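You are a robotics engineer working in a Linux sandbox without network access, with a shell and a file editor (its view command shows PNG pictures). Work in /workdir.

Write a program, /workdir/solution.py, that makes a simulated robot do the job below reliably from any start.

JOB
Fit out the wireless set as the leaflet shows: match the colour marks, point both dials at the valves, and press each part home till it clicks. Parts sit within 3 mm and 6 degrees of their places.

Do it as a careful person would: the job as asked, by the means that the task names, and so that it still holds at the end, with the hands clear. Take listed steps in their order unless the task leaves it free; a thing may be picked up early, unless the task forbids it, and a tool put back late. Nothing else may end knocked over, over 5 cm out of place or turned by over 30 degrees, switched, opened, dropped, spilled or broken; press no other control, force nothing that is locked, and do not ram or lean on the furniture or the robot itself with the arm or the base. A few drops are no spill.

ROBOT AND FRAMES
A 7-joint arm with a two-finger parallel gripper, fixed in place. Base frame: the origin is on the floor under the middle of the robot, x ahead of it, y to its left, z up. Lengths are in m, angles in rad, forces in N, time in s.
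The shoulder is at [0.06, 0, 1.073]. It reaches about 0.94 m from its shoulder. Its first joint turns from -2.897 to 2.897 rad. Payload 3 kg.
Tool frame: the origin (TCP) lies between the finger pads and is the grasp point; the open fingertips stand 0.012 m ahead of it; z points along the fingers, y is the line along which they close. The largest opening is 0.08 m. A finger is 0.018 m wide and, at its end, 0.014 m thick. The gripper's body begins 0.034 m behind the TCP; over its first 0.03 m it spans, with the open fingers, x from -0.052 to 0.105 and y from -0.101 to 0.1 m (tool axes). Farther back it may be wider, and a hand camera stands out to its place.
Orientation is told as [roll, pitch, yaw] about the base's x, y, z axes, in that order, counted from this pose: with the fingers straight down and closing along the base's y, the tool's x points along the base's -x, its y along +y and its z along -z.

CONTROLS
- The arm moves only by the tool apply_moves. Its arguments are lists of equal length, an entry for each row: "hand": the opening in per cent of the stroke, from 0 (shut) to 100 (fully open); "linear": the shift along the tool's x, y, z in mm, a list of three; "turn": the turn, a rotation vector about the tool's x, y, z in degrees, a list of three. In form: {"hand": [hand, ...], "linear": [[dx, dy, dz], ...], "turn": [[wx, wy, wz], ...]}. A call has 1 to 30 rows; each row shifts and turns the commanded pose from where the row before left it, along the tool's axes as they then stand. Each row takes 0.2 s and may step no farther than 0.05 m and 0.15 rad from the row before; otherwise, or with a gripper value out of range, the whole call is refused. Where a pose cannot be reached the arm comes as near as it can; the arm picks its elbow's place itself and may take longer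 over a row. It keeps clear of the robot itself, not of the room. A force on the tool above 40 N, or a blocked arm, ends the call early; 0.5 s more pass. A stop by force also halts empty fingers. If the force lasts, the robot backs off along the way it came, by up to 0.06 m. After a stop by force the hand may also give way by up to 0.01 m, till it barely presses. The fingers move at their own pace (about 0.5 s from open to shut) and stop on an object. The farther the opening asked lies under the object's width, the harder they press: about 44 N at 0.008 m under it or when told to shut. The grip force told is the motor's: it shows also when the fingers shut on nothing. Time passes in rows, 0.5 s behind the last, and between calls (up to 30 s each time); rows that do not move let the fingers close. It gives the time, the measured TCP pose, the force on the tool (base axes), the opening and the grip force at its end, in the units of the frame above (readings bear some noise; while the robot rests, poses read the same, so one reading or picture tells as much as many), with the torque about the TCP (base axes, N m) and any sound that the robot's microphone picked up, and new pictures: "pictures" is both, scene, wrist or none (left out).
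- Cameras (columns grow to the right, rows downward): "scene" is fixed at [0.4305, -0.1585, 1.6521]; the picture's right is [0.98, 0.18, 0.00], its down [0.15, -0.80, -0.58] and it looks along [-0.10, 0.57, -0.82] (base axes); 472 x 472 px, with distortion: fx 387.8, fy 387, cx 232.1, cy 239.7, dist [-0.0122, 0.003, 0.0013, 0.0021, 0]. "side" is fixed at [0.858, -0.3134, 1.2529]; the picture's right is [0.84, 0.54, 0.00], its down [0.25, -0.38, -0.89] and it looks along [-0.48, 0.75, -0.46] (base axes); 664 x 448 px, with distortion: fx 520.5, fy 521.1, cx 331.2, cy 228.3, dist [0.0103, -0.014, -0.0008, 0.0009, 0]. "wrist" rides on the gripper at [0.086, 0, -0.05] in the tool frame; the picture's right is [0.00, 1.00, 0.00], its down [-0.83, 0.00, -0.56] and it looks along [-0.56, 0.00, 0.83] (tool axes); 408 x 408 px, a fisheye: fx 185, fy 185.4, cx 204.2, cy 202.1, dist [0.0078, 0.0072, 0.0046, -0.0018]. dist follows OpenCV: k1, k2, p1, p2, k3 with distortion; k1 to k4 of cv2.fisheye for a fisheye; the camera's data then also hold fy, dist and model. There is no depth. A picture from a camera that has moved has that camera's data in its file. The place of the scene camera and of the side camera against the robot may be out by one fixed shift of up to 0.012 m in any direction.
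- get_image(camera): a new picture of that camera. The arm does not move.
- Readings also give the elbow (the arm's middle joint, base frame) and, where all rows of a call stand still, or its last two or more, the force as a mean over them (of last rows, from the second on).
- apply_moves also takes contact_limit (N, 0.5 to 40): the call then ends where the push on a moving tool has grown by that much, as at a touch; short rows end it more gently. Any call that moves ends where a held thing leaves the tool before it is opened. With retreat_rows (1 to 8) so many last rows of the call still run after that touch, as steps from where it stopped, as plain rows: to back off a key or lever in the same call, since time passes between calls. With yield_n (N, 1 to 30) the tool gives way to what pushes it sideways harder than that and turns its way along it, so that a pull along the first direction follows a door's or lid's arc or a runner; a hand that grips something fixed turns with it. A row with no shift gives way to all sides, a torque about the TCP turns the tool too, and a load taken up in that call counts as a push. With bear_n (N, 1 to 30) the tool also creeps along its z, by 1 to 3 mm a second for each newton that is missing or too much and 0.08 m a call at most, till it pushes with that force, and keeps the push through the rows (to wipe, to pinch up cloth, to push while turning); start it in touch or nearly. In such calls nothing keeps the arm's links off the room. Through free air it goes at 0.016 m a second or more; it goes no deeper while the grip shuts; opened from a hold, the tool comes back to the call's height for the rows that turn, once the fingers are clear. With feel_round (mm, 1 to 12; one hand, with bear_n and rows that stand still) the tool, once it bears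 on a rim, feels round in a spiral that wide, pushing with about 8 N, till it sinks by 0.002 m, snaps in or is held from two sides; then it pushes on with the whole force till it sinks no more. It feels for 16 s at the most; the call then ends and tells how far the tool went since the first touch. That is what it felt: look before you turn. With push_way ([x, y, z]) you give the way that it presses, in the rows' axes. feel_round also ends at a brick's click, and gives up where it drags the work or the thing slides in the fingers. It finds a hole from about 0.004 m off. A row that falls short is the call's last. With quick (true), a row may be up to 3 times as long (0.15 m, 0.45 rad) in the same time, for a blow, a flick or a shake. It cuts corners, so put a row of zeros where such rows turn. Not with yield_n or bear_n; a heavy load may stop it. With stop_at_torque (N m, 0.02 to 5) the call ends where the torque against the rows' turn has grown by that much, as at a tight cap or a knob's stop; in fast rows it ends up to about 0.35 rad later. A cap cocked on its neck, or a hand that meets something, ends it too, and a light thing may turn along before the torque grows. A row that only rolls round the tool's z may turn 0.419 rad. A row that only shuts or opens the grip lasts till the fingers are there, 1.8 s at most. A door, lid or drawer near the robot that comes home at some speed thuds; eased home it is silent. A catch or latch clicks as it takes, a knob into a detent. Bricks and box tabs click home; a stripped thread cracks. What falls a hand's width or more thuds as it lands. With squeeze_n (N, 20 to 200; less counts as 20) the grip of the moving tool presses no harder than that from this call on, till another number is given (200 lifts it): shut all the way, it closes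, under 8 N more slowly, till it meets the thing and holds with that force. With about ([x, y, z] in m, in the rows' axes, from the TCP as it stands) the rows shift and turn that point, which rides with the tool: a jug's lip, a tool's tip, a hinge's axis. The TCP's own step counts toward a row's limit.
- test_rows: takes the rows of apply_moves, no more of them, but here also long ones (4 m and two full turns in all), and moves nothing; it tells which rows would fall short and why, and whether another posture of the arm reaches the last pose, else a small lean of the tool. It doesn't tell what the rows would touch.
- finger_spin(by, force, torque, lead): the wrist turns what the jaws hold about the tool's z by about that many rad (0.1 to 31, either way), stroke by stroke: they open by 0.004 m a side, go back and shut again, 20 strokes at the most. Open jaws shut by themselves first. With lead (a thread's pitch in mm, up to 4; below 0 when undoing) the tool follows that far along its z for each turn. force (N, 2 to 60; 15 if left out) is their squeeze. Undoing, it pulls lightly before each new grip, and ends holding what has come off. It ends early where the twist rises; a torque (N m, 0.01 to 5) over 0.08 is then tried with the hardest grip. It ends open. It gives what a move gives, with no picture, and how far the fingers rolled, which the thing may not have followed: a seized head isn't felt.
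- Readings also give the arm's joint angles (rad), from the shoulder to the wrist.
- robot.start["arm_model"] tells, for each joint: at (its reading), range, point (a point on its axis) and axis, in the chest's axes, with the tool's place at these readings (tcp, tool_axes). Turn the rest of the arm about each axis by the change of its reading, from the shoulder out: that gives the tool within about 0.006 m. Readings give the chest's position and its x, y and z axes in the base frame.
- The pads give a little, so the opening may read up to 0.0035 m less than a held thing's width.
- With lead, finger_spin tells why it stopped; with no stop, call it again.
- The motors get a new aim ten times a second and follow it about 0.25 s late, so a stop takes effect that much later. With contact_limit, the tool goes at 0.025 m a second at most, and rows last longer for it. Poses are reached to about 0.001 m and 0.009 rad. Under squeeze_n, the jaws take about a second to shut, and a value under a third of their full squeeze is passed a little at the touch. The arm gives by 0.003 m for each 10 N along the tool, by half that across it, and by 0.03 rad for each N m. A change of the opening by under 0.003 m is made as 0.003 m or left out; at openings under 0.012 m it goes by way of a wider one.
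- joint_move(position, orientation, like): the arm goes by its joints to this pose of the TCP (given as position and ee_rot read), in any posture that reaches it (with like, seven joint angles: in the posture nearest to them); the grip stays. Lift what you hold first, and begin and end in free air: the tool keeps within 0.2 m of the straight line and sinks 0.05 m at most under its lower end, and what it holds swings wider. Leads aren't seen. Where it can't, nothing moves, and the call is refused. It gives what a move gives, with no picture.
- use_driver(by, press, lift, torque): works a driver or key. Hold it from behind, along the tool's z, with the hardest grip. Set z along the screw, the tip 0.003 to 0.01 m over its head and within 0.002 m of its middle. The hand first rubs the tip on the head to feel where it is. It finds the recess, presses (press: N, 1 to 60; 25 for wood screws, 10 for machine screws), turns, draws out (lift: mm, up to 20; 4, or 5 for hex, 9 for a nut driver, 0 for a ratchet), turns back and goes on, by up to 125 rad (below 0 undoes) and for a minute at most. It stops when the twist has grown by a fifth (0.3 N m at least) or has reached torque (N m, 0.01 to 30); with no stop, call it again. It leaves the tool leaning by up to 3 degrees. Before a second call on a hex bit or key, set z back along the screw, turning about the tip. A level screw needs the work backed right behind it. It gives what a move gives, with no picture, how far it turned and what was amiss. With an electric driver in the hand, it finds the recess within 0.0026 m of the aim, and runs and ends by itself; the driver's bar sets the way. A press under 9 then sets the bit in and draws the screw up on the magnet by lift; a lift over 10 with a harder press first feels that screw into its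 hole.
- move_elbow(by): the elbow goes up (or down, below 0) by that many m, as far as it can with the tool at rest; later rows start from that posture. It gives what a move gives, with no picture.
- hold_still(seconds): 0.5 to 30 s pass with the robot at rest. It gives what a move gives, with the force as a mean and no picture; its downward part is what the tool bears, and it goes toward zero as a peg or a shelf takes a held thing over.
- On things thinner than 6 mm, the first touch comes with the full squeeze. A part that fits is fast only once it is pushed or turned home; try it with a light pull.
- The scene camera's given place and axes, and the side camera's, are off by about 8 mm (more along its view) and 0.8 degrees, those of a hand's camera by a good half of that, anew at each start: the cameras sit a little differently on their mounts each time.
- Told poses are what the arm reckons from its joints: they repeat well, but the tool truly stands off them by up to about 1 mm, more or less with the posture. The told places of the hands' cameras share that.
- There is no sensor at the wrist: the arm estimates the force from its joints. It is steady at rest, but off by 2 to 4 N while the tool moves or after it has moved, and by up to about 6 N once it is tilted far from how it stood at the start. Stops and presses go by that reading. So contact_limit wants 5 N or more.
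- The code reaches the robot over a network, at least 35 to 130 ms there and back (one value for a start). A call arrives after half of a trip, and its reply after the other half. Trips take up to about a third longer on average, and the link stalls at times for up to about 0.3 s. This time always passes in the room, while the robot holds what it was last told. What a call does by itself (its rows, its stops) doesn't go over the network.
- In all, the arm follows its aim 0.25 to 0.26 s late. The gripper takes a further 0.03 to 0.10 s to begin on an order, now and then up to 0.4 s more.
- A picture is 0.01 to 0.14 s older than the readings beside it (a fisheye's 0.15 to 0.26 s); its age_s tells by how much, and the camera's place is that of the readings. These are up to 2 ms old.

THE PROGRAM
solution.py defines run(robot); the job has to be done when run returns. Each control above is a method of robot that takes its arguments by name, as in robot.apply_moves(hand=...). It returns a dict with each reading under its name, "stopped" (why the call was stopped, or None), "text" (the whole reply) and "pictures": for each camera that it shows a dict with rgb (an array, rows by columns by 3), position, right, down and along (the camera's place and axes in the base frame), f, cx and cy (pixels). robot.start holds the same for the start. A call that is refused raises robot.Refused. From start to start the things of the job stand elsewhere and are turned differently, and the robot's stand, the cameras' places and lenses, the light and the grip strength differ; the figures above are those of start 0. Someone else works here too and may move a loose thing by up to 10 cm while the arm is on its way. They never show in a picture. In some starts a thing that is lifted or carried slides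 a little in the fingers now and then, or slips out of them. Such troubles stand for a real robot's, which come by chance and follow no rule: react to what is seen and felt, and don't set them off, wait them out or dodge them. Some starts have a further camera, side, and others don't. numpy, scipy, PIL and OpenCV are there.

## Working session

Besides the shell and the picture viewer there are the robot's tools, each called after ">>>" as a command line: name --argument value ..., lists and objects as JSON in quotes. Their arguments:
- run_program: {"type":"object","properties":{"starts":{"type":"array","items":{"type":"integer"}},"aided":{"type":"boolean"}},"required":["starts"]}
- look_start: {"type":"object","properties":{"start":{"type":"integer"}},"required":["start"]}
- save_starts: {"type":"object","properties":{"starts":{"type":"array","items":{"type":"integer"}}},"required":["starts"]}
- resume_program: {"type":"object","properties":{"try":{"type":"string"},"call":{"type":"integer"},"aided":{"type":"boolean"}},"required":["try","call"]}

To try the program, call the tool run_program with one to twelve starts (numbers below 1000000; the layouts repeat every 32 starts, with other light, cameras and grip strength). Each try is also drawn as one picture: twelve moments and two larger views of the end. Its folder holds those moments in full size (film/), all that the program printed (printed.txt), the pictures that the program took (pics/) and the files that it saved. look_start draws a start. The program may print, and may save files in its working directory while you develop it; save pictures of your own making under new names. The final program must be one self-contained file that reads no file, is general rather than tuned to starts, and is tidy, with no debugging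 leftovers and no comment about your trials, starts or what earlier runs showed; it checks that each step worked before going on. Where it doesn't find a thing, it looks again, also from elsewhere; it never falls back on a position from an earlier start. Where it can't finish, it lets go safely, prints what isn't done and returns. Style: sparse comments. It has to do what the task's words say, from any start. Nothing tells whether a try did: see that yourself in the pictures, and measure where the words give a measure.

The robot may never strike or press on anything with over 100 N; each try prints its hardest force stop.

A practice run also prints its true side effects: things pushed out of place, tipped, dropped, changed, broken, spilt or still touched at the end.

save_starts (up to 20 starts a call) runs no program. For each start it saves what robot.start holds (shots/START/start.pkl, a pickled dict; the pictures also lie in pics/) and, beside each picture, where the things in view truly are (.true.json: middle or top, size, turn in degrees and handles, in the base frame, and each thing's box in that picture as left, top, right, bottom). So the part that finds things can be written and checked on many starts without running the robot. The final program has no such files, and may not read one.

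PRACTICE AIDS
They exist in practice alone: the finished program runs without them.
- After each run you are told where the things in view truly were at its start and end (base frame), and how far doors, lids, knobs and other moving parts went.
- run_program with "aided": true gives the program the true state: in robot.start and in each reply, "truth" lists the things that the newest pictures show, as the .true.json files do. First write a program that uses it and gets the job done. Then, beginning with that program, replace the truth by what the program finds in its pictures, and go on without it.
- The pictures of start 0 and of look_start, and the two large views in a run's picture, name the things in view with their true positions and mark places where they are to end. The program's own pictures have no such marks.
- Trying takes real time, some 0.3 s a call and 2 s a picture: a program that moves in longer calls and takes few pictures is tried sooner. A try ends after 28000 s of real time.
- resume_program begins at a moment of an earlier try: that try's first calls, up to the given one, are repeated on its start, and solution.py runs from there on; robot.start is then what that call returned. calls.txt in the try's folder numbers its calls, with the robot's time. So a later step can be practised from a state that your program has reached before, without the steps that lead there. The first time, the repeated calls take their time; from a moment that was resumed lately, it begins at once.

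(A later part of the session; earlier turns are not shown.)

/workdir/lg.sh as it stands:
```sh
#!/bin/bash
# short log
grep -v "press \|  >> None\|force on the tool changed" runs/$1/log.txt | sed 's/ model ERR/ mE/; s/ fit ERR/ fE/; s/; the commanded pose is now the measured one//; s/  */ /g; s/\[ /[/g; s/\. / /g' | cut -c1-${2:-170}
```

```bash
cd /workdir; ./lg.sh 018_start3 | grep -v "recheck [a-z]* 0\.[789]"; grep review runs/018*/log.txt | cut -c1-700
```

```text
 48 130 relocate 0.81 [-0.2 0.1 0 ] [0 -0 -0.]
 48 179 survey 10 gre(211,-242)75 yel(372,44)72 red(260,-356)78 dia(-184,-236)96 dia(-102,-271)95 blu(-224,-86)59 ora(-408,-116)62 sil(-292,83)78 sil(-323,-158)61 sil(-25
 48 182 PLAN fit knob [57 -180 12.] -> [-50 -67.] c0.2 (az125 ln10 cam+10) (az-0 ln10 cam+10)
 57 225 gripped 19.6 22.0 [-0.4 -0.3 -0 ] [-1.2 -0.3 0.8]
 62 241 align knob 1.0 d [-0.1 0 -0.4] [-0 0.2 0 ] set 0.79 [-0 0.1 0.1] mE [-1 1.7 -0.3] tilt 0/0 fE [-1 1.5 0 ] tilt 0/0
 64 247 try [0 0 0.] 3.13 [1 0.9 0.5]
 71 264 PLAN fit knob [126 -184 12.] -> [0 -67.] c0.2 (az61 ln10 cam-10) (az-0 ln10 cam-10)
 81 288 gripped 20.0 22.0 [0.1 -0.4 -0 ] [-0.4 2.1 1.5]
 86 302 align knob 0.91 d [-0.2 0.1 -0.5] [-0.1 0.1 0 ] set 0.77 [-0 0.9 0.3] mE [-0.6 2.3 -0.5] tilt 0/0 fE [-0.7 2.5 0.1] tilt 0/0
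 88 308 try [0 0 0.] 2.74 [1.2 0 2.3]
 106 349 pressed True [0.6 -0.3 -1 ]
 107 351 PLAN fit knob [4 -239 12.] -> [50 -67.] c0.3 (az101 ln10 cam-10) (az-0 ln10 cam-10)
 117 372 gripped 19.8 22.0 [-0.1 0.3 0.3] [-0.5 1.4 0.9]
 122 391 align knob 0.85 d [-0.2 0.1 -0.4] [-0.1 0.1 0 ] set 0.76 [0.2 1 0.4] mE [-0.6 2.2 -0.6] tilt 0/1 fE [-0.7 2.3 -0.2] tilt 0/1
 124 399 try [0 0 0.] 2.75 [1 1.1 1.7]
 140 445 pressed True [-0.7 -0.3 -1 ]
 141 448 PLAN fit dial [-102 -271 12.] -> [-118 -67.] c0.3 (az156 ln15 cam+15) (az-0 ln15 cam+15)
 151 469 gripped 30.8 32.0 [-0.2 -0.1 0.2] [0.4 0.3 1 ]
 156 489 align dial 0.87 d [-0 -0 -0.2] [-0 0.4 0 ] set 0.75 [-0.3 0 -0.4] mE [-0.7 1.1 0.4] tilt 0/0 fE [-0.7 1 0.6] tilt 0/0
 158 497 try [0 0 0.] 2.73 [0.2 0.8 1.7]
 164 510 PLAN fit dial [-184 -236 12.] -> [118 -67.] c0.4 (az174 ln0 cam-0) (az-125 ln0 cam-0)
 172 532 gripped 31.0 32.0 [0 0.2 -0.1] [0 1.6 2.2]
 177 548 align dial 0.89 d [-0 0.3 -0.2] [-0.2 0.3 -0.1] set 0.71 [0.4 1 -0.1] mE [0.3 1.6 -0.6] tilt 0/0 fE [0 1.7 -0.4] tilt 0/0
 179 556 try [0 0 0.] 3.19 [0.7 1.5 2 ]
 185 577 PLAN drag detector [394 -59 9.] -> [386 -50.] c7.5 (az180 ln10 cam+10) (az180 ln10 cam+10)
 193 597 inspect detector 0.65 0.88 moved [0.3 0.6 0.1] 0.29 ERR [0.2 1.5 0.1] tilt 90/89
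 193 602 PLAN drag detector [393 -59 9.] -> [389 -35.] c7.0 (az180 ln10 cam+10) (az180 ln10 cam+10)
 200 619 drag -2.99 [-0.7 1.1 4.3]
 201 623 dragged [0.2 -0.4 -0.2] [-2.1 1.4 4.9]
 210 639 inspect detector 0.63 0.87 moved [0.1 -0.7 -0 ] 0.61 ERR [0.4 1.8 0.1] tilt 90/89
 210 641 PLAN stage detector [390 -35 9.] -> [-363 -344.] c6.9 (az-125 ln10 cam+10) (az-165 ln10 cam+10)
 217 661 gripped 33.2 34.0 [0.2 -0.2 0.3] [1.3 2.3 3 ]
 223 690 put [0.2 -0.2 0.2] [-0.3 1.7 2.2]
 225 693 PLAN fit detector [-363 -344 8.] -> [38 5.] c0.3 (az15 ln49 cam+49) (az-0 ln41 cam-41)
 234 714 gripped 33.4 34.0 [-0.1 -0.7 0.7] [0.7 0.2 1.1]
 239 749 align detector 0.89 d [-0.9 0.1 -0.5] [-0.2 -1.5 0 ] set 0.62 [0.3 1.2 0.5] mE [0 1.6 -0 ] tilt 0/1 fE [-0.1 1.7 1 ] tilt 2/1
 241 757 try [0 0 0.] 6.06 [1.1 0.6 0.2]
 247 775 PLAN fit link [224 -157 31.] -> [84 5.] c-0.6 (az173 ln0 cam-0) (az-125 ln0 cam-0)
 252 787 recheck link 0.59 0.59 moved [-0.2 -0.2 -0.1] 0.03 ERR [-0.7 1.3 -0.3] tilt 0/0
 259 799 inspect link 0.75 0.92 moved [0.3 -0.4 -0.3] 1.09 ERR [-0.3 1 -0.5] tilt 0/0
 259 800 PLAN fit link [224 -157 31.] -> [84 5.] c-0.4 (az165 ln0 cam-0) (az-125 ln0 cam-0)
 268 814 gripped 33.2 34.0 [0.2 0.1 -0.3] [0.1 1.3 2.1]
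 273 835 align link 0.9 d [-0.8 0.1 -0.9] [-0.2 -0.3 0.1] set 0.73 [0.2 0.8 0.3] mE [0 2.2 -0.7] tilt 0/0 fE [-0.1 3 0.2] tilt 0/0
 275 845 try [0 0 0.] 5.65 [0.2 1.4 2.6]
 282 868 PLAN stage link [231 5 8.] -> [-365 -344.] c5.1 (az-171 ln10 cam+10) (az90 ln10 cam+10)
 290 887 gripped 22.9 24.0 [-0.3 0 -0.3] [-1.1 1 2 ]
 295 913 put [-0.3 0.2 0.5] [-0.9 1.9 2 ]
 297 917 PLAN fit link [-365 -344 8.] -> [128 5.] c0.2 (az-180 ln45 cam+45) (az-0 ln45 cam-45)
 305 936 gripped 33.2 34.0 [0 0.1 0.2] [-0.9 3.4 2.2]
 310 955 align link 0.9 d [-0.8 0.2 -0.3] [-0.4 -1.1 0.2] set 0.61 [0.1 0.2 0.5] mE [0 1.8 -0.2] tilt 0/0 fE [-0.2 2 0.5] tilt 1/0
 312 961 try [0 0 0.] 5.65 [0.5 1.5 1.7]
 319 975 PLAN fit green [211 -242 8.] -> [-14 5.] c2.6 (az-88 ln22 cam-22) (az180 ln68 cam+68)
 327 989 inspect green 0.7 0.87 moved [0.3 0.2 0.1] 0.25 ERR [-0.3 1.3 -0.1] tilt 90/90
 327 990 PLAN fit green [211 -242 8.] -> [-14 5.] c2.6 (az-89 ln22 cam-22) (az180 ln68 cam+68)
 335 1007 gripped 49.1 50.0 [-0.3 -0.1 0.2] [1.8 -0.5 2.2]
 341 1033 align green 0.93 d [2.6 -0.2 3.8] [0.5 4.7 -0.2] set 0.71 [0.1 -0.5 0.3] mE [0.2 1.7 -0 ] tilt 0/2 fE [0.4 -0.7 0.9] tilt 5/2
 343 1039 try [0 0 0.] 12.22 [-5.2 3.2 14.5]
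 346 1047 try [0 3 0.] 12.12 [-6.2 3.1 14.5]
 351 1059 try [-0 -3 0.] 12.12 [-6.5 1.9 15.3]
 354 1068 try [-2.6 1.5 0 ] 12.02 [-6.9 1.6 15.3]
 357 1076 try [2.6 -1.5 0 ] 11.92 [-4.5 2.8 14.2]
 360 1083 try [-2.6 -1.5 0 ] 11.92 [-6.5 1.7 15.3]
 363 1089 try [2.6 1.5 0 ] 5.32 [-2.1 2.2 1.2]
 369 1101 PLAN stage yellow [372 44 8.] -> [-370 -338.] c3.2 (az17 ln10 cam+10) (az150 ln10 cam+10)
 379 1119 gripped 44.0 45.64 [-0.6 0.1 0.5] [-0.5 0.8 1.3]
 386 1154 put [0.2 0.1 0.6] [-0.8 0.8 2 ]
 388 1158 PLAN fit yellow [-370 -338 8.] -> [-68 5.] c0.2 (az135 ln30 cam-30) (az180 ln60 cam+60)
 396 1170 inspect yellow 0.59 0.77 moved [-0.2 -0.6 -0.1] 0.16 ERR [-1.7 0.5 -0.1] tilt 90/90
 396 1170 PLAN fit yellow [-370 -338 8.] -> [-68 5.] c4.3 (az159 ln49 cam+49) (az155 ln46 cam-37)
 405 1187 gripped 44.9 46.0 [-0.3 -0.3 -0.1] [-1.7 2.8 1 ]
 411 1210 align yellow 0.73 d [-0.4 -0.6 0.3] [0.7 -0.7 0 ] set 0.72 [0.1 -0.5 0.4] mE [0.2 1.1 0.1] tilt 0/0 fE [-0.1 0.9 0.4] tilt 1/0
 413 1217 try [0 0 0.] 6.25 [-1.4 1.9 3 ]
 419 1231 PLAN fit red [260 -356 8.] -> [-122 5.] c0.4 (az-22 ln30 cam-30) (az180 ln60 cam+60)
 427 1247 inspect red 0.65 0.94 moved [0.5 -0.1 1.4] 1.19 ERR [0.2 1.3 1.2] tilt 90/90
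 427 1248 PLAN fit red [260 -356 10.] -> [-122 5.] c0.5 (az-22 ln30 cam-30) (az180 ln60 cam+60)
 436 1267 gripped 41.1 42.0 [0.1 0.5 -0.1] [2 1.1 1.1]
 441 1283 align red 0.88 d [0.5 -0.1 0.7] [0.4 -0 -0.2] set 0.72 [-0 -0.3 0.2] mE [-0.8 2 0.9] tilt 0/1 fE [-0.6 1.1 1.1] tilt 0/1
 443 1289 try [0 0 0.] 6.35 [-2 2.7 1.8]
 449 1304 PLAN fit silver [-323 -158 67.] -> [124 71.] c0.0 (az173 ln0 cam+0) (az-125 ln0 cam+0)
 457 1320 gripped 38.3 40.0 [0.1 -0 0.3] [-0.7 1.6 3 ]
 462 1335 align silver 0.8 d [0.2 0.3 0.5] [-0.3 -0.1 -0 ] set 0.79 [0.6 0.6 0.5] mE [0.1 1.1 1.6] tilt 0/0 fE [-0.2 1.2 1.1] tilt 0/0
 464 1343 try [0 0 0.] 8.9 [-1.4 0.2 7 ]
 470 1357 PLAN drag orange [-408 -116 19.] -> [-416 -176.] c11.0 (az174 ln0 cam+0) (az174 ln0 cam+0)
 481 1380 inspect orange 0.68 0.87 moved [-0.8 0.3 0 ] 0.74 ERR [-1.7 0.3 -0.2] tilt 84/84
 481 1384 PLAN drag orange [-408 -117 19.] -> [-402 -207.] c8.4 (az174 ln0 cam+0) (az174 ln0 cam+0)
 491 1409 drag -3.09 [0.1 0.7 7.3]
 492 1418 dragged [0.3 -0.6 -0.2] [2.9 2.5 5.7]
 500 1432 inspect orange 0.79 0.81 moved [-0.8 -0.2 -0.1] 0.45 ERR [-0.6 1.1 -0.2] tilt 84/84
 500 1442 PLAN stage orange [-402 -207 19.] -> [-379 -340.] c7.1 (az174 ln0 cam-0) (az-15 ln0 cam-0)
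 508 1467 gripped 38.3 39.39 [0.1 -0.1 -0.2] [0.9 1.3 2 ]
 513 1482 put [0.3 0.2 0.6] [0.2 1.1 3.5]
 515 1486 PLAN fit orange [-379 -340 19.] -> [62 71.] c1.6 (az165 ln54 cam+54) (az-45 ln30 cam-30)
 525 1500 gripped 38.1 40.0 [0.5 0.2 -0.5] [-2.5 2.8 2 ]
 530 1518 align orange 0.86 d [0.2 -0 -0.4] [0 0.3 -0 ] set 0.63 [0.8 1.1 0.6] mE [0.7 2.2 1 ] tilt 0/0 fE [0.5 2 1.3] tilt 0/0
 534 1530 try [0 0 0.] 8.95 [1.2 0.8 4.8]
 540 1542 PLAN fit silver [-257 -158 66.] -> [-0 71.] c0.0 (az-152 ln30 cam+30) (az-135 ln30 cam+30)
 548 1555 inspect silver 0.57 0.71 moved [0.6 0.1 -1 ] 0.06 ERR [-0.9 1 0.7] tilt 0/0
 548 1556 PLAN fit silver [-257 -158 65.] -> [-0 71.] c0.0 (az-128 ln30 cam+30) (az-135 ln30 cam+30)
 558 1570 gripped 38.3 40.0 [-0.2 -0.5 -0.3] [0.1 2.2 1.7]
 563 1580 align silver 0.76 d [0.2 0.4 -0.4] [-0.3 0.6 -0.1] set 0.67 [0.2 0.1 0.1] mE [-0.3 1.6 0.4] tilt 0/0 fE [-0.8 1.8 0.8] tilt 1/0
 565 1587 try [0 0 0.] 8.44 [-0.8 1.2 6 ]
 571 1600 PLAN fit blue [-224 -86 68.] -> [-62 71.] c0.0 (az85 ln30 cam+30) (az-135 ln30 cam+30)
 579 1616 inspect blue 0.54 0.75 moved [-0.3 -0.8 -1.2] 0.05 ERR [-1.6 -0 2.3] tilt 0/0
 579 1617 PLAN fit blue [-223 -86 67.] -> [-62 71.] c0.0 (az140 ln30 cam+30) (az-135 ln30 cam+30)
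 587 1636 gripped 38.5 40.0 [-0.1 0.1 -0.2] [-1.1 1.9 1.9]
 592 1652 align blue 0.77 d [0.5 -0.2 -0.5] [0.1 1.1 0.1] set 0.65 [-0.3 0.2 0.1] mE [0.4 0.8 2.1] tilt 0/0 fE [-0.1 1.3 2.8] tilt 1/0
 594 1660 try [0 0 0.] 9.52 [-1.2 1.5 8.4]
 599 1673 try [0 3 0.] 9.72 [-4.8 0.2 9.5]
 602 1682 try [-0 -3 0.] 13.12 [-1.8 -0.4 16.4]
 607 1696 try [-2.6 1.5 0 ] 12.82 [-2 -1.5 13.6]
 611 1708 try [2.6 -1.5 0 ] 12.92 [-0.6 0.1 15 ]
 616 1723 try [-2.6 -1.5 0 ] 12.92 [-2.3 -1.9 14.9]
 620 1736 try [2.6 1.5 0 ] 9.72 [1 1 7.]
 621 1740 NOSOCKET
 626 1763 put [0.2 -0.2 2.6] [1 0.6 1.7]
 636 1777 inspect blue 0.72 0.67 moved [-2 -0.4 -0.3] 0.18 ERR [-0.3 -0.2 0.2] tilt 0/0
 636 1777 PLAN fit blue [-364 -346 57.] -> [-62 71.] c0.0 (az144 ln5 cam-5) (az-120 ln5 cam-5)
 644 1793 gripped 38.1 40.0 [-0.1 -0.2 -0.1] [-0.6 1.3 1.8]
 649 1815 align blue 0.87 d [1 -0 -0.9] [-0 1.2 0 ] set 0.7 [0.4 0.2 0 ] mE [0.2 1.1 -0.1] tilt 0/0 fE [0.1 1.1 0.7] tilt 1/0
 651 1826 try [0 0 0.] 8.71 [-2.6 -0.2 5.1]
 657 1850 PLAN stage silver [-292 83 19.] -> [-288 -272.] c4.9 (az-129 ln30 cam+30) (az-165 ln30 cam+30)
 664 1875 recheck silver 0.58 0.58 moved [-0.3 0.5 0 ] 0.04 ERR [-1.3 1.2 -0.2] tilt 84/84
 674 1897 inspect silver 0.8 0.77 moved [0.3 1.1 0 ] 0.75 ERR [-0.8 1.7 -0.2] tilt 84/84
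 674 1901 PLAN stage silver [-293 84 19.] -> [-288 -272.] c4.9 (az-128 ln30 cam+30) (az-165 ln30 cam+30)
 678 1912 recheck silver 0.6 0.6 moved [-0.4 0.2 0 ] 0.1 ERR [-1.2 1.9 -0.2] tilt 84/84
 681 1919 gripped 38.3 41.25 [0.2 -0.1 0.1] [1.4 1.8 1.7]
 687 1936 put [0.1 0.2 0 ] [-0.7 1.5 1.6]
 689 1939 PLAN fit silver [-288 -272 19.] -> [-124 71.] c0.3 (az-0 ln49 cam+49) (az-135 ln35 cam-35)
 694 1949 recheck silver 0.62 0.62 moved [-1.1 -0.3 -0 ] 1.82 ERR [1.1 0.3 -0.1] tilt 84/84
 702 1961 inspect silver 0.79 0.76 moved [-3.4 -0.3 -0.1] 0.87 ERR [-0.6 0.3 -0.2] tilt 84/84
 702 1961 PLAN fit silver [-288 -275 19.] -> [-124 71.] c0.3 (az-1 ln49 cam+49) (az-135 ln35 cam-35)
 710 1978 gripped 38.1 40.0 [0.1 0.1 0.1] [1.9 -0.8 2.2]
 715 1995 align silver 0.75 d [-0.7 -0.2 -0.6] [0.1 -0.3 -0 ] set 0.64 [0.5 -0.7 0.3] mE [0.3 0.9 0.3] tilt 0/1 fE [0.3 0.7 1.3] tilt 0/1
 717 2008 try [0 0 0.] 8.66 [-0.7 1.2 5.9]
 734 2049 review kno 0.95 [-0.3 -0.1 0.2] kno 0.96 [-0.3 0 0.2] kno 0.96 [-0.2 0.2 0.1] dia 0.83 [0.1 0.3 -0.3] ptr 0 dia 0.86 [-0.1 0.5 0 ] ptr 6 det 0.77 [0.9 0.4 0.1] 
 734 2049 DONE 16 troubles 0
runs/018_start11/log.txt: 859 2470 review kno 0.93 [-0.5  0.2  0.1] kno 0.96 [-0.4  0.2  0.3] kno 0.94 [-0.3  0.3  0.2] dia 0.80 [ 0.1  0.2 -0. ] ptr -6 dia 0.75 [-0.1  0.1  0.4] ptr 3 det 0.77 [ 0.6 -0.4 -0.4] lin 0.95 [-0.1 -0.1 -0.3] lin 0.92 [ 0.2 -0.3 -0.7] gre 0.82 [-1.2  0.1  0.7] yel 0.73 [-1.6 -0.3  0.8] red 0.86 [-0.  -0.6 -0.5] sil 0.69 [-0.3  2.2  0.2] blu 0.81 [0.5 0.5 0.1] sil 0.74 [-0.2  1.3 -0.5] ora 0.76 [-0.1 -0.7  0. ] sil 0.71 [-0.8  0.5 -0.6]
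runs/018_start19/log.txt: 702 2075 review kno 0.93 [-0.3 -0.2 -0.2] kno 0.98 [-0.5 -0.2 -0.1] kno 0.97 [-0.4  0.  -0.1] dia 0.84 [-0.4  0.3 -0.5] ptr -3 dia 0.79 [-0.6  0.3  0.4] ptr 9 det 0.80 [ 0.2  0.9 -0.6] lin 0.94 [ 0.2  0.4 -0.5] lin 0.93 [ 0.3  0.4 -0.8] gre 0.94 [-0.3 -0.2  0.1] yel 0.84 [ 0.9 -0.3 -0.2] red 0.87 [ 0.3 -0.  -0.5] sil 0.73 [-0.3 -1.4 -0.6] ora 0.78 [ 0.8 -0.3  1.5]
runs/018_start3/log.txt: 734 2049 review kno 0.95 [-0.3 -0.1  0.2] kno 0.96 [-0.3  0.   0.2] kno 0.96 [-0.2  0.2  0.1] dia 0.83 [ 0.1  0.3 -0.3] ptr 0 dia 0.86 [-0.1  0.5  0. ] ptr 6 det 0.77 [0.9 0.4 0.1] lin 0.96 [ 0.2 -0.1 -0.3] lin 0.92 [ 0.3  0.1 -0.4] gre 0.79 [-0.3 -0.5  0.8] yel 0.84 [-0.3 -1.   0.9] red 0.89 [ 0.2 -0.3 -0.2] sil 0.75 [-0.3 -0.1 -0.3] ora 0.83 [-0.9 -0.6  0.3] sil 0.70 [-0.4  0.3 -0.2] blu 0.84 [-1.6  1.1  0.4] sil 0.84 [-1.1  0.2 -0.3]
```

```bash
cd /workdir; ls; wc -l src/*.py devtail.py build.py; cat build.py; cat devtail.py
```

```text
__pycache__
ba.py
both.sh
build.py
cal4.npy
cam0.py
dev.py
devtail.py
dumps.py
ed.py
fitset.py
hand.pkl
lg.sh
mont.py
mount4.pkl
pics
runs
sets.pkl
shots
solution.py
src
start0
sv.py
t1.py
t10.py
t11.py
t12.py
t13.py
t14.py
t15.py
t16.py
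t2.py
t20.py
t21.py
t22.py
t3.py
t30.py
t31.py
t32.py
t4.py
t5.py
t6.py
t7.py
t8.py
t9.py
tr.py
v
xa.py
xb.py
xl.py
   103 src/a_base.py
   148 src/b_shape.py
   140 src/c_model.py
   244 src/d_view.py
   351 src/e_find.py
   161 src/f_arm.py
   346 src/g_plan.py
    93 src/h_bench.py
   465 src/i_job.py
    81 devtail.py
     5 build.py
  2137 total
import glob,sys
text=''.join(open(f).read() for f in sorted(glob.glob('/workdir/src/*.py')))
if 'final' in sys.argv: text=''.join(l for l in text.splitlines(True) if not l.rstrip().endswith('#dev'))
else: text+=open('/workdir/devtail.py').read()+''.join('\n'+a for a in sys.argv[1:])+'\n'
open('/workdir/solution.py','w').write(text); compile(text,'solution.py','exec')


import sys, time, pickle, traceback
np.set_printoptions(precision=1, suppress=True, linewidth=170)
DEV = dict(robot=None, n=0, calls=0, t0=time.time(), truth=[], clock=0)
NAMES={'silver valve':'silver','blue valve':'blue','orange valve':'orange','red coil':'red','yellow coil':'yellow','green coil':'green','crystal detector':'detector','white link plug':'link','tuning dial':'dial','small cream knob':'knob'}
MIDS=dict(link=6,detector=9,red=21,yellow=23,green=25,knob=10,dial=12,silver=43.5,blue=43.5,orange=43.5)
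def note(*a): print('%4d %4.0f'%(DEV['calls'],time.time()-DEV['t0']),*[round(float(x),2) if isinstance(x,(float,np.floating)) else x for x in a],file=DEV['log'])
def dev_begin(robot):
    DEV['robot']=robot; DEV['log']=open('log.txt','w',buffering=1); DEV['t0']=time.time()
    for name in ('apply_moves','joint_move','get_image'):
        def wrap(f,name=name):
            def g(**k):
                DEV['calls']+=1; r=f(**k)
                if name=='get_image': DEV['truth']=r.get('truth',[])
                return r
            return g
        setattr(robot,name,wrap(getattr(robot,name)))
def dev_reading(arm):
    if time.time()-DEV['t0']>DEV.get('limit',3300) and not DEV.get('over'): DEV['over']=1; raise Abort()
    r=arm.reading; h=[l[:120] for l in r['text'].split('\n') if l.startswith('heard')]
    if r['stopped'] or h: note('  >>',str(r['stopped'])[:150],h,arm.force,'w',arm.width*1000)
def dev_true(kind,pose):
    c=pose(EZ*MIDS[kind]*MM); ts=[t for t in DEV['truth'] if NAMES.get(t['name'])==kind]
    if not ts: return ''
    t=min(ts,key=lambda t:np.linalg.norm(c-t['centre']))
    return 'ERR %s tilt %.0f/%s'%((c-t['centre'])/MM,angle(pose.R[:,2],EZ)/DEG,t['tilt'])
def dev_crop(view,shape,poses,tag):
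    P=[view.project(p(Edges(view,shape,p).points)) for p in poses]; c=view.project(poses[0](shape.skin(7)[0].mean(0)))
    lo=np.clip(c-70,0,408-140).astype(int); im=cv2.resize(view.rgb[lo[1]:lo[1]+140,lo[0]:lo[0]+140,::-1],None,fx=2.4,fy=2.4,interpolation=cv2.INTER_CUBIC)
    for px,col in zip(P,((255,0,255),(0,255,0))):
        for u in ((px-lo+.5)*2.4-.5).round().astype(int): cv2.circle(im,(int(u[0]),int(u[1])),0,col,-1)
    cv2.putText(im,'%d %s'%(DEV['calls'],tag),(2,12),0,.45,(0,255,255)); cv2.imwrite('m%04d_%s.png'%(DEV['calls'],tag.split()[0]),im)
def dev_pack(v): return (v.data,v.tool.p.copy(),v.tool.R.copy(),v.opening,v.mount.p.copy(),v.mount.R.copy())
def dev_dump(tag,job,views,**k):
    b=job.bench; T=b.terrain
    pickle.dump(dict(views=[dev_pack(v) for v in views],chassis=(b.chassis.p.copy(),b.chassis.R.copy()),frame=(T.frame.p.copy(),T.frame.R.copy()),terrain=(T.height.astype('f2'),T.boards,T.table),colour=job.colour,
        loose=[(p.kind,p.pose.p.copy(),p.pose.R.copy(),p.merit) for p in b.loose],fitted=[(k_,s.p.copy()) for k_,s in b.fitted],truth=DEV['truth'],**k),open('d%04d_%s.pkl'%(DEV['calls'],tag),'wb'))
def dev_survey(job,views):
    S=job.bench.chassis; note('survey',len(views),' '.join('%s(%.0f,%.0f)%.0f'%(p.kind[:3],*(S.inv()(p.middle)/MM)[:2],p.merit*100) for p in job.bench.loose)); dev_dump('survey',job,views)
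def dev_seen(tag,job,part,merits,pose,views):
    merit=merits[1]
    if pose is None: note(tag,part.kind,'NONE')
    else:
        q=matched(part.kind,pose,part.pose); note(tag,part.kind,*merits,'moved',(q(KINDS[part.kind].middle)-part.middle)/MM,np.linalg.norm(rotvec(q.R@part.pose.R.T))/DEG,dev_true(part.kind,pose))
    if views: dev_crop(views[-1],part.shape,[pose or part.pose],'%s %s %.2f'%(tag,part.kind,merit)); dev_dump(tag,job,views,part=(part.kind,part.pose.p.copy(),part.pose.R.copy()))
def dev_held(tag,job):
    if not DEV.get('extra',0): return
    v=job.arm.look(); p=job.held; e=job.arm.pose@p.pose; f,sh=fit_held(p.kind,e,v); R=v.tool.R
    note(tag,sh,'d',(f.p-e.p)@R/MM,rotvec(f.R@e.R.T)@R/DEG,'model',dev_true(p.kind,e)); dev_dump(tag,job,[v],part=(p.kind,e.p.copy(),e.R.copy()))
def dev_align(job,view,pose,share,near,seen,move):
    p=job.held; e=job.arm.pose@p.pose; S=job.bench.chassis; R=view.tool.R
    note('align',p.kind,share,'d',(pose.p-e.p)@R/MM,rotvec(pose.R@e.R.T)@R/DEG,'set',seen,((near@S.inv()@move.goal).p-move.goal.p)/MM,'model',dev_true(p.kind,e),'fit',dev_true(p.kind,pose))
    dev_crop(view,p.shape,[pose],'align %s %.2f'%(p.kind,share)); dev_dump('align',job,[view],part=(p.kind,e.p.copy(),e.R.copy()),goal=(move.goal.p.copy(),move.goal.R.copy()))
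def dev_desc(S,t):
    R=S.R.T@t.R; return '(az%.0f ln%.0f cam%+.0f)'%(np.arctan2(-R[1,2],-R[0,2])/DEG,np.arccos(min(-R[2,2],1))/DEG,np.arcsin(R[2,0])/DEG)
def dev_plan(job,kind,seat,m,part):
    S=job.bench.chassis
    if np.isinf(m.cost): dev_dump('noplan',job,[]); return note('PLAN none',kind,seat.p[0]*1000)
    what='fit' if m.seated else 'drag' if not m.width else 'stage' if part.kind==kind else 'park'
    note('PLAN',what,part.kind,(S.inv()(part.middle)/MM).round(),'->',(S.inv()(m.goal(KINDS[part.kind].middle))/MM).round()[:2],'c%.1f'%m.cost,dev_desc(S,m.start),dev_desc(S,m.end))
class Abort(BaseException): pass
def dev_trouble(job,t):
    note('TROUBLE',t)
    if job.troubles>=DEV.get('troubles',3): raise Abort()
def dev_stop(job):
    if 'steps' in DEV:
        global STEPS
        STEPS=tuple(STEPS[i] for i in DEV['steps'])
def dev_review(job):
    if not job.bench or job.held: return
    b=job.bench; V=[job.read(v) for v in job.tour(b.chassis,((0,-120,250,0,0),(0,-220,190,0,-25)))]; dev_dump('review',job,V); out=[]
    for k,s in b.fitted:
        S=Search(V,b.terrain,[t for t in b.fixed() if np.linalg.norm(t[1].p-(b.chassis@s).p)>1e-3]); P=b.chassis@s
        p,sh=refine(SHAPES[k],P,V,stiffness(1,1),(4,3,2),S.neighbours(P),KINDS[k].middle,lenient=True); out.append('%s %.2f %s'%(k[:3],sh,(p.p-P.p)/MM)+(' ptr %.0f'%(rotvec(S.pointer(P,[0,1]).R@P.R.T)[2]/DEG) if k=='dial' else ''))
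    note('review',*out); note('DONE',len(b.fitted),'troubles',job.troubles)
_run=run
def run(robot):
    try: _run(robot)
    except Abort: note('ABORT'); print('ABORT')
    except Exception: traceback.print_exc(file=DEV['log']); print('CRASH')
```

```bash
cd /workdir; cat src/a_base.py src/b_shape.py src/c_model.py
```

```text
"""Fits out the wireless set: knobs, dials, links and detector, coils, valves."""
import os
import re
from collections import Counter, namedtuple
from functools import lru_cache
from itertools import product

os.environ.setdefault("OPENBLAS_NUM_THREADS", "1")

import cv2
import numpy as np
from scipy import ndimage
from scipy.optimize import least_squares
from scipy.spatial.transform import Rotation

cv2.setNumThreads(1)

MM = 0.001
DEG = np.pi / 180
EX, EY, EZ = np.eye(3)
DOWN = np.diag([-1.0, 1.0, -1.0])
SIGHTS = np.array([[np.sqrt(1 - z * z) * np.cos(2.4 * i), np.sqrt(1 - z * z) * np.sin(2.4 * i), z]
                   for i, z in enumerate(np.linspace(-1, 1, 120))])


# ---------------------------------------------------------------- geometry

def unit(v):
    v = np.asarray(v, float)
    return v / (np.linalg.norm(v, axis=-1, keepdims=True) + 1e-12)


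def rot(vector):
    return Rotation.from_rotvec(np.array(vector)).as_matrix()


def rotvec(matrix):
    return Rotation.from_matrix(np.array(matrix)).as_rotvec()


def angle(a, b):
    return np.arccos(np.clip(unit(a) @ unit(b), -1, 1))


def turn_onto(a, b):
    return rot(unit(np.cross(a, b)) * angle(a, b))


def lean(yaw, tilt=0, roll=0):
    """Tool axes; the hand leans towards yaw (away, for a negative tilt), its camera lies opposite."""
    angles = np.stack(np.broadcast_arrays(roll, tilt, yaw), -1)
    return Rotation.from_euler("xyz", angles, degrees=True).as_matrix() @ DOWN


def combinations(*values):
    """Every combination of the values, as one array for each of them."""
    return np.array(list(product(*values)), float).T


class Pose:
    """A place with its axes, or an array of them."""

    def __init__(self, p=(0, 0, 0), R=np.eye(3)):
        p, R = np.array(p, float), np.array(R, float)
        size = np.broadcast_shapes(p.shape[:-1], R.shape[:-2])
        self.p, self.R = np.broadcast_to(p, (*size, 3)), np.broadcast_to(R, (*size, 3, 3))

    def __call__(self, points):
        origin = self.p if self.p.ndim == 1 else self.p[..., None, :]
        return np.asarray(points) @ self.R.swapaxes(-1, -2) + origin

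    def __matmul__(self, other):
        return Pose(self.p + (self.R @ other.p[..., None])[..., 0], self.R @ other.R)

    def __getitem__(self, index):
        return Pose(self.p[index], self.R[index])

    def inv(self):
        return Pose(-self.R.T @ self.p, self.R.T)

    def shifted(self, by):
        return Pose(self.p + by, self.R)

    def turned(self, by, about=None):
        about = self.p if about is None else about
        return Pose(about + by @ (self.p - about), by @ self.R)

    def towards(self, other, share):
        turn = rot(share * rotvec(other.R @ self.R.T))
        return Pose(self.p + share * (other.p - self.p), turn @ self.R)


def alike(a, b, degrees):
    """Whether the axes of two poses, or arrays of them, differ by less than so many degrees."""
    return (a.R * b.R).sum((-1, -2)) > 1 + 2 * np.cos(degrees * DEG)


def stack(poses):
    return Pose([pose.p for pose in poses], [pose.R for pose in poses])


def spins(count):
    return Pose(R=rot(np.arange(count)[:, None] * EZ * 2 * np.pi / count))


# ---------------------------------------------------------------- solid models

class Shape:
    """Boxes and turned surfaces, given in mm, each with a material."""

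    def __init__(self, step=2.0):
        self.step = step * MM
        self.boxes, self.cones, self.circles, self.lines = [], [], [], []

    def box(self, material, centre, size, edges=True):
        centre, half = np.array(centre) * MM, np.array(size) * MM / 2
        self.boxes.append((centre, half, MATERIAL[material]))
        for axis in range(3 if edges else 0):
            a, b = np.eye(3)[[(axis + 1) % 3, (axis + 2) % 3]] * half
            reach = np.eye(3)[axis] * half
            for corner in (a + b, a - b, b - a, -a - b):
                if min(size) > 0.5 or corner[2] > 0:
                    self.lines.append((centre + corner - reach, centre + corner + reach))
        return self

    def turned(self, centre, profile, axis=2):
        """profile: (radius, height, material up to the next point), anticlockwise."""
        frame = Pose(np.array(centre) * MM, np.roll(np.eye(3), 2 - axis, axis=1))
        points = np.array([row[:2] for row in profile], float) * MM
        steps = unit(np.diff(points, axis=0))
        normals = steps[:, ::-1] * [1, -1]
        for i, row in enumerate(profile[:-1]):
            self.cones.append((frame, *points[i], *points[i + 1], MATERIAL[row[2]]))
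        for i, (radius, height) in enumerate(points):
            before, after = max(i - 1, 0), min(i, len(steps) - 1)
            marked = (before == after or steps[before] @ steps[after] < 0.7
                      or profile[before][2] != profile[after][2])
            if radius > 0:
                self.circles.append((frame, radius, height, marked, normals[[before, after]]))
        return self

    def cast(self, origin, rays):
        """Depth and material (-1 for none) along each ray."""
        depth, material = np.full(len(rays), np.inf), np.full(len(rays), -1)

        def keep(t, valid, kind):
            nearer = valid & (t > 0) & (t < depth)
            depth[nearer], material[nearer] = t[nearer], kind

        with np.errstate(all="ignore"):
            inverse = 1 / rays
            for centre, half, kind in self.boxes:
                mid, spread = (centre - origin) * inverse, np.abs(half * inverse)
                enter = (mid - spread).max(1)
                keep(enter, enter <= (mid + spread).min(1), kind)
            last = None
            for frame, r0, h0, r1, h1, kind in self.cones:
                if frame is not last:
                    last = frame
                    ox, oy, oz = ((origin - frame.p) @ frame.R).T
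                    dx, dy, dz = (rays @ frame.R).T
                    dd, od, oo = dx * dx + dy * dy, ox * dx + oy * dy, ox * ox + oy * oy
                if abs(h1 - h0) < 1e-6:
                    t = (h0 - oz) / dz
                    square = dd * t * t + 2 * od * t + oo
                    keep(t, (square - r0 * r0) * (square - r1 * r1) <= 0, kind)
                    continue
                slope = (r1 - r0) / (h1 - h0)
                radius, growth = r0 + slope * (oz - h0), slope * dz
                a, b = dd - growth * growth, od - radius * growth
                root = np.sqrt(b * b - a * (oo - radius * radius))
                for t in ((-b - root) / a, (-b + root) / a):
                    height = oz + t * dz
                    keep(t, (height - h0) * (height - h1) <= 0, kind)
        return depth, material

    def shares(self, length, least=1):
        count = max(least, int(length / self.step))
        return (np.arange(count)[:, None] + 0.5) / count

    def outline(self, eye):
        """Points and tangents of all edges and silhouettes as seen from eye."""
        lines, points, tangents = list(self.lines), [], []
        for frame, r0, h0, r1, h1, _ in self.cones:
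            e = frame.inv()(eye)
            if abs(h1 - h0) < 1e-6:
                continue
            cosine = (r0 + (r1 - r0) / (h1 - h0) * (e[2] - h0)) / (np.hypot(*e[:2]) + 1e-9)
            for side in (-1, 1) if abs(cosine) < 1 else ():
                at = np.arctan2(e[1], e[0]) + side * np.arccos(cosine)
                out = np.array([np.cos(at), np.sin(at), 0])
                lines.append((frame(r0 * out + h0 * EZ), frame(r1 * out + h1 * EZ)))
        for a, b in lines:
            points.append(a + self.shares(np.linalg.norm(b - a)) * (b - a))
            tangents.append(np.broadcast_to(unit(b - a), points[-1].shape))
        for frame, radius, height, marked, normals in self.circles:
            at = 2 * np.pi * self.shares(2 * np.pi * radius, 8)
            out = np.cos(at) * EX + np.sin(at) * EY
            if not marked:
                sight = frame.inv()(eye) - radius * out - height * EZ
                facing = np.c_[(sight * out).sum(1), sight[:, 2]] @ normals.T
                out = out[facing.prod(1) < 0]
            points.append(frame(radius * out + height * EZ))
            tangents.append(out[:, [1, 0, 2]] * [-1, 1, 0] @ frame.R.T)
        return np.vstack(points), np.vstack(tangents)

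    def edges(self, eye, gap):
        """The outline that eye sees: points, tangents, normals and the materials on both sides."""
        points, tangents = self.outline(eye)
        rays, distance = unit(points - eye), np.linalg.norm(points - eye, axis=1)
        good = (self.cast(eye, rays)[0] > distance - 0.8 * MM) & (np.abs((rays * tangents).sum(1)) < 0.95)
        across = unit(np.cross(rays, tangents))[good]
        sides = [self.cast(eye, unit(rays[good] + side * across))[1] for side in (-gap, gap)]
        return points[good], tangents[good], across, np.array(sides).T

    @lru_cache(None)
    def skin(self, step):
        """Evenly spread surface points with their normals, materials and areas."""
        patches = []

        def spread(length):
            count = max(1, round(length / (step * MM)))
            return (np.arange(count) + 0.5) / count

        for centre, half, kind in self.boxes:
            for normal in np.vstack([np.eye(3), -np.eye(3)]):
                a, b = (np.roll(np.abs(normal), k) * 2 * half for k in (1, 2))
                u, v = np.meshgrid(spread(a.sum()) - 0.5, spread(b.sum()) - 0.5)
                points = centre + normal * half + u.reshape(-1, 1) * a + v.reshape(-1, 1) * b
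                patches.append((points, normal, kind, a.sum() * b.sum()))
        for frame, r0, h0, r1, h1, kind in self.cones:
            length = np.hypot(r1 - r0, h1 - h0)
            shares = spread(length)
            for share in shares:
                radius, height = r0 + share * (r1 - r0), h0 + share * (h1 - h0)
                at = 2 * np.pi * (spread(2 * np.pi * radius)[:, None] + share)
                out = np.cos(at) * EX + np.sin(at) * EY
                normals = unit(out * (h1 - h0) - EZ * (r1 - r0)) @ frame.R.T
                patches.append((frame(radius * out + height * EZ), normals, kind,
                                2 * np.pi * radius * length / len(shares)))
        table = np.vstack([np.c_[p, np.broadcast_to(n, p.shape), np.tile((k, a / len(p)), (len(p), 1))]
                           for p, n, k, a in patches])
        return table[:, :3], table[:, 3:6], table[:, 6].astype(int), table[:, 7]

    @lru_cache(None)
    def exposure(self, step):
        """The area that each skin point shows towards each of the SIGHTS."""
        points, normals, _, areas = self.skin(step)
        rays = np.repeat(-SIGHTS, len(points), axis=0)
        depth = self.cast(np.tile(points, (len(SIGHTS), 1)) - rays, rays)[0]
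        return (depth > 1 - 0.3 * MM).reshape(len(SIGHTS), -1) * np.maximum(SIGHTS @ normals.T, 0) * areas


# Log brightness, redness and blueness of each material against the table: mean and spread.
COLOURS = dict(
    table=(0.0, 0.08, 0.0, 0.012, 0.0, 0.012), shadow=(-0.35, 0.25, 0.0, 0.02, 0.0, 0.018),
    wood=(-0.05, 0.25, 0.28, 0.04, -0.33, 0.05), black=(-1.25, 0.4, 0.06, 0.05, 0.0, 0.045),
    white=(0.45, 0.25, 0.025, 0.03, 0.01, 0.025), cream=(0.2, 0.35, 0.085, 0.03, -0.13, 0.04),
    brass=(-0.45, 0.4, 0.19, 0.08, -0.36, 0.15), red=(-0.7, 0.35, 1.0, 0.17, -0.06, 0.07),
    yellow=(-0.15, 0.4, 0.18, 0.06, -0.82, 0.15), green=(-0.55, 0.35, -0.52, 0.14, -0.51, 0.09),
    blue=(-0.7, 0.4, -0.15, 0.15, 0.45, 0.15), orange=(-0.4, 0.4, 0.52, 0.08, -0.55, 0.13),
    brown=(-1.2, 0.4, 0.28, 0.09, -0.1, 0.1), silver=(-0.15, 0.35, 0.09, 0.08, -0.04, 0.08),
    blue_glass=(-1.25, 0.35, 0.02, 0.12, 0.33, 0.17), glass=(-0.65, 0.45, 0.06, 0.08, -0.06, 0.1),
    orange_glass=(-1.1, 0.3, 0.65, 0.18, -0.27, 0.14), hole=(-1.5, 0.4, 0.25, 0.12, -0.3, 0.15))
MATERIAL = {name: i for i, name in enumerate(COLOURS)}
MEAN, SPREAD = np.array(list(COLOURS.values())).reshape(-1, 3, 2).transpose(2, 0, 1)
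TINT = np.exp(MEAN @ [[1, 1, 1], [2 / 3, -1 / 3, -1 / 3], [-1 / 3, -1 / 3, 2 / 3]])

# Places on the set, in mm from the middle of its underside: x to the right, y to the back.
DECK, BLOCK_TOP = 40.5, 54.3
SHAFT_ROW, SOCKET_ROW, VALVE_ROW = -67.4, 4.6, 70.8
KNOB_SHAFTS, DIAL_SHAFTS = (-50, 0, 50), (-118, 118)
SOCKETS = (("red", -122), ("yellow", -68), ("green", -14), ("brass", 38),
           ("white", 84), ("white", 128))
HOLDERS = (("white", -124), ("blue", -62), ("white", 0), ("orange", 62), ("white", 124))


def set_shape():
    shape = Shape(3).box("black", (0, 0, DECK - 2), (318, 208.5, 4))
    for colour, x in SOCKETS:
        shape.box(colour, (x, SOCKET_ROW, DECK), (34, 53, 0.2))
        shape.box("brown", (x, SOCKET_ROW, (DECK + BLOCK_TOP) / 2), (17.6, 37.4, BLOCK_TOP - DECK))
        for y in (-9.5, 9.5):
            shape.turned((x, SOCKET_ROW + y, BLOCK_TOP + 0.1),
                         [(4.4, 0, "brass"), (1.9, 0, "hole"), (0, 0, "hole")])
    for colour, x in HOLDERS:
        shape.turned((x, VALVE_ROW, DECK + 0.1),
                     [(26, 0, colour), (18, 0, "hole"), (18, 8.3, "silver"), (14.3, 8.3, "hole"),
                      (14.3, 0, colour), (0, 0, colour)])
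    for x in KNOB_SHAFTS + DIAL_SHAFTS:
        shape.turned((x, SHAFT_ROW, DECK),
                     [(5.6, 2, "silver"), (2.7, 2, "brass"), (2.7, 12, "brass"), (0, 12, "brass")])
    return shape


SET = set_shape()
PLINTH = Shape().box("brown", (0, 0, 18), (330, 221, 36))


def with_pins(shape):
    for y in (-9.5, 9.5):
        shape.turned((0, y, 0), [(0, -12, "brass"), (1.2, -12, "brass"), (2, -10, "brass"),
                                 (2, 0, "brass")])
    return shape


def coil_shape(colour, radius):
    shape = with_pins(Shape().box("black", (0, 0, 6.5), (16, 32, 13)))
    return shape.turned((0, 0, 12 + radius),
                        [(11.5, -8, "wood"), (13.3, -8, colour), (radius, -8, colour),
                         (radius, 8, colour), (13.3, 8, "wood"), (11.5, 8, "hole"),
                         (11.5, -8, "hole")], axis=0)


def detector_shape():
    shape = with_pins(Shape().box("black", (0, 0, 6.5), (16, 34, 13)))
    return shape.turned((0, 0, 21.4), [(0, -17, "brass"), (8.7, -17, "brass"), (8.7, -11, "brass"),
                                       (7.5, -11, "glass"), (7.5, 11, "brass"), (8.7, 11, "brass"),
                                       (8.7, 17, "brass"), (0, 17, "brass")], axis=1)


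def round_shape(material, profile):
    return Shape().turned((0, 0, 0), [(radius, height, material) for radius, height in profile])


def valve_shape(band, glass):
    bulb = ((13.2, 27), (13.7, 34), (16.5, 42), (19, 50), (20, 58), (19.8, 65), (16, 71), (11, 76),
            (3, 81), (0, 87))
    return Shape().turned((0, 0, 0), [(0, 0, "brown"), (13.1, 0, "brown"), (13.1, 17, "brown"),
                                      (14, 17, band), (14, 24.5, "brown")]
                          + [(radius, height, glass) for radius, height in bulb])


COILS, VALVES = dict(red=21, yellow=23, green=25), ("silver", "blue", "orange")
PLUGS = ("link", "detector", *COILS)
SHAPES = dict(
    knob=round_shape("cream", [(0, 0), (12.3, 0), (12.3, 4), (10.7, 5), (10.7, 18), (7, 21.5), (0, 21.5)]),
    dial=round_shape("black", [(0, 0), (26.7, 0), (26.7, 2.4), (16, 6), (16, 22.3), (14, 24.5), (0, 24.5)]
                     ).box("white", (0, 7, 24.5), (2.5, 14, 0.2)),
    link=with_pins(Shape().box("white", (0, 0, 12), (16, 34, 24))),
    detector=detector_shape(),
    **{colour: coil_shape(colour, radius) for colour, radius in COILS.items()},
    silver=valve_shape("white", "silver"), blue=valve_shape("blue", "blue_glass"),
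    orange=valve_shape("orange", "orange_glass"))

# A way to rest: the part's axes and the height of its middle (None: on anything level).
Rest = namedtuple("Rest", "R height")
# How a kind is told: its chief materials, their middle, their blob's size, its ways to rest.
Kind = namedtuple("Kind", "looks middle blob rests")


def describe(looks, middle, blob, lying=None):
    rests = [Rest(np.eye(3), None if lying else middle * MM)]
    for side in (-1, 1) if lying else ():
        rests.append(Rest(rot(EY * side * lying[0] * DEG), lying[1] * MM))
    return Kind(looks, EZ * middle * MM, blob, rests)


KINDS = dict(
    green=describe(["green"], 37, 13, (90, 8)), yellow=describe(["yellow"], 35, 12, (90, 8)),
    red=describe(["red"], 33, 11, (90, 8)), dial=describe(["black"], 12, 13),
    blue=describe(["blue_glass"], 57, 11, (84, 19.4)),
    orange=describe(["orange_glass"], 57, 11, (84, 19.4)),
    silver=describe(["silver"], 57, 11, (84, 19.4)), knob=describe(["cream"], 12, 7),
    link=describe(["white"], 12, 8, (90, 8)),
    detector=describe(["brass", "black", "glass"], 14, 9, (90, 8.3)))


def seats(row, z, *places):
    return [(kind, Pose(np.array([x, row, z]) * MM)) for kind, x in places]


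# The leaflet's steps: the parts of each, with their seats in the set's frame.
STEPS = (seats(SHAFT_ROW, DECK + 2.5, *(("knob", x) for x in KNOB_SHAFTS)),
         seats(SHAFT_ROW, DECK + 2.5, *(("dial", x) for x in DIAL_SHAFTS)),
         seats(SOCKET_ROW, BLOCK_TOP, ("link", 128), ("link", 84), ("detector", 38)),
         seats(SOCKET_ROW, BLOCK_TOP, *SOCKETS[2::-1]),
         seats(VALVE_ROW, DECK, *((colour.replace("white", "silver"), x) for colour, x in HOLDERS)))


def finger_shape(opening, shape=None):
    shape, inner = shape or Shape(), opening / MM / 2
    for side in (-1, 1):
        shape.box("black", (0, side * (inner + 7.3), 2.5), (18, 14.6, 19))
        shape.box("white", (0, side * (inner + 14), -11), (20, 14, 10))
        shape.box("white", (0, side * (inner + 20), -25), (23, 14, 20))
    return shape


def palm_shape():
    return Shape().box("white", (0, 0, -47), (39, 204, 26)).box("white", (0, 0, -86), (52, 206, 52))
```

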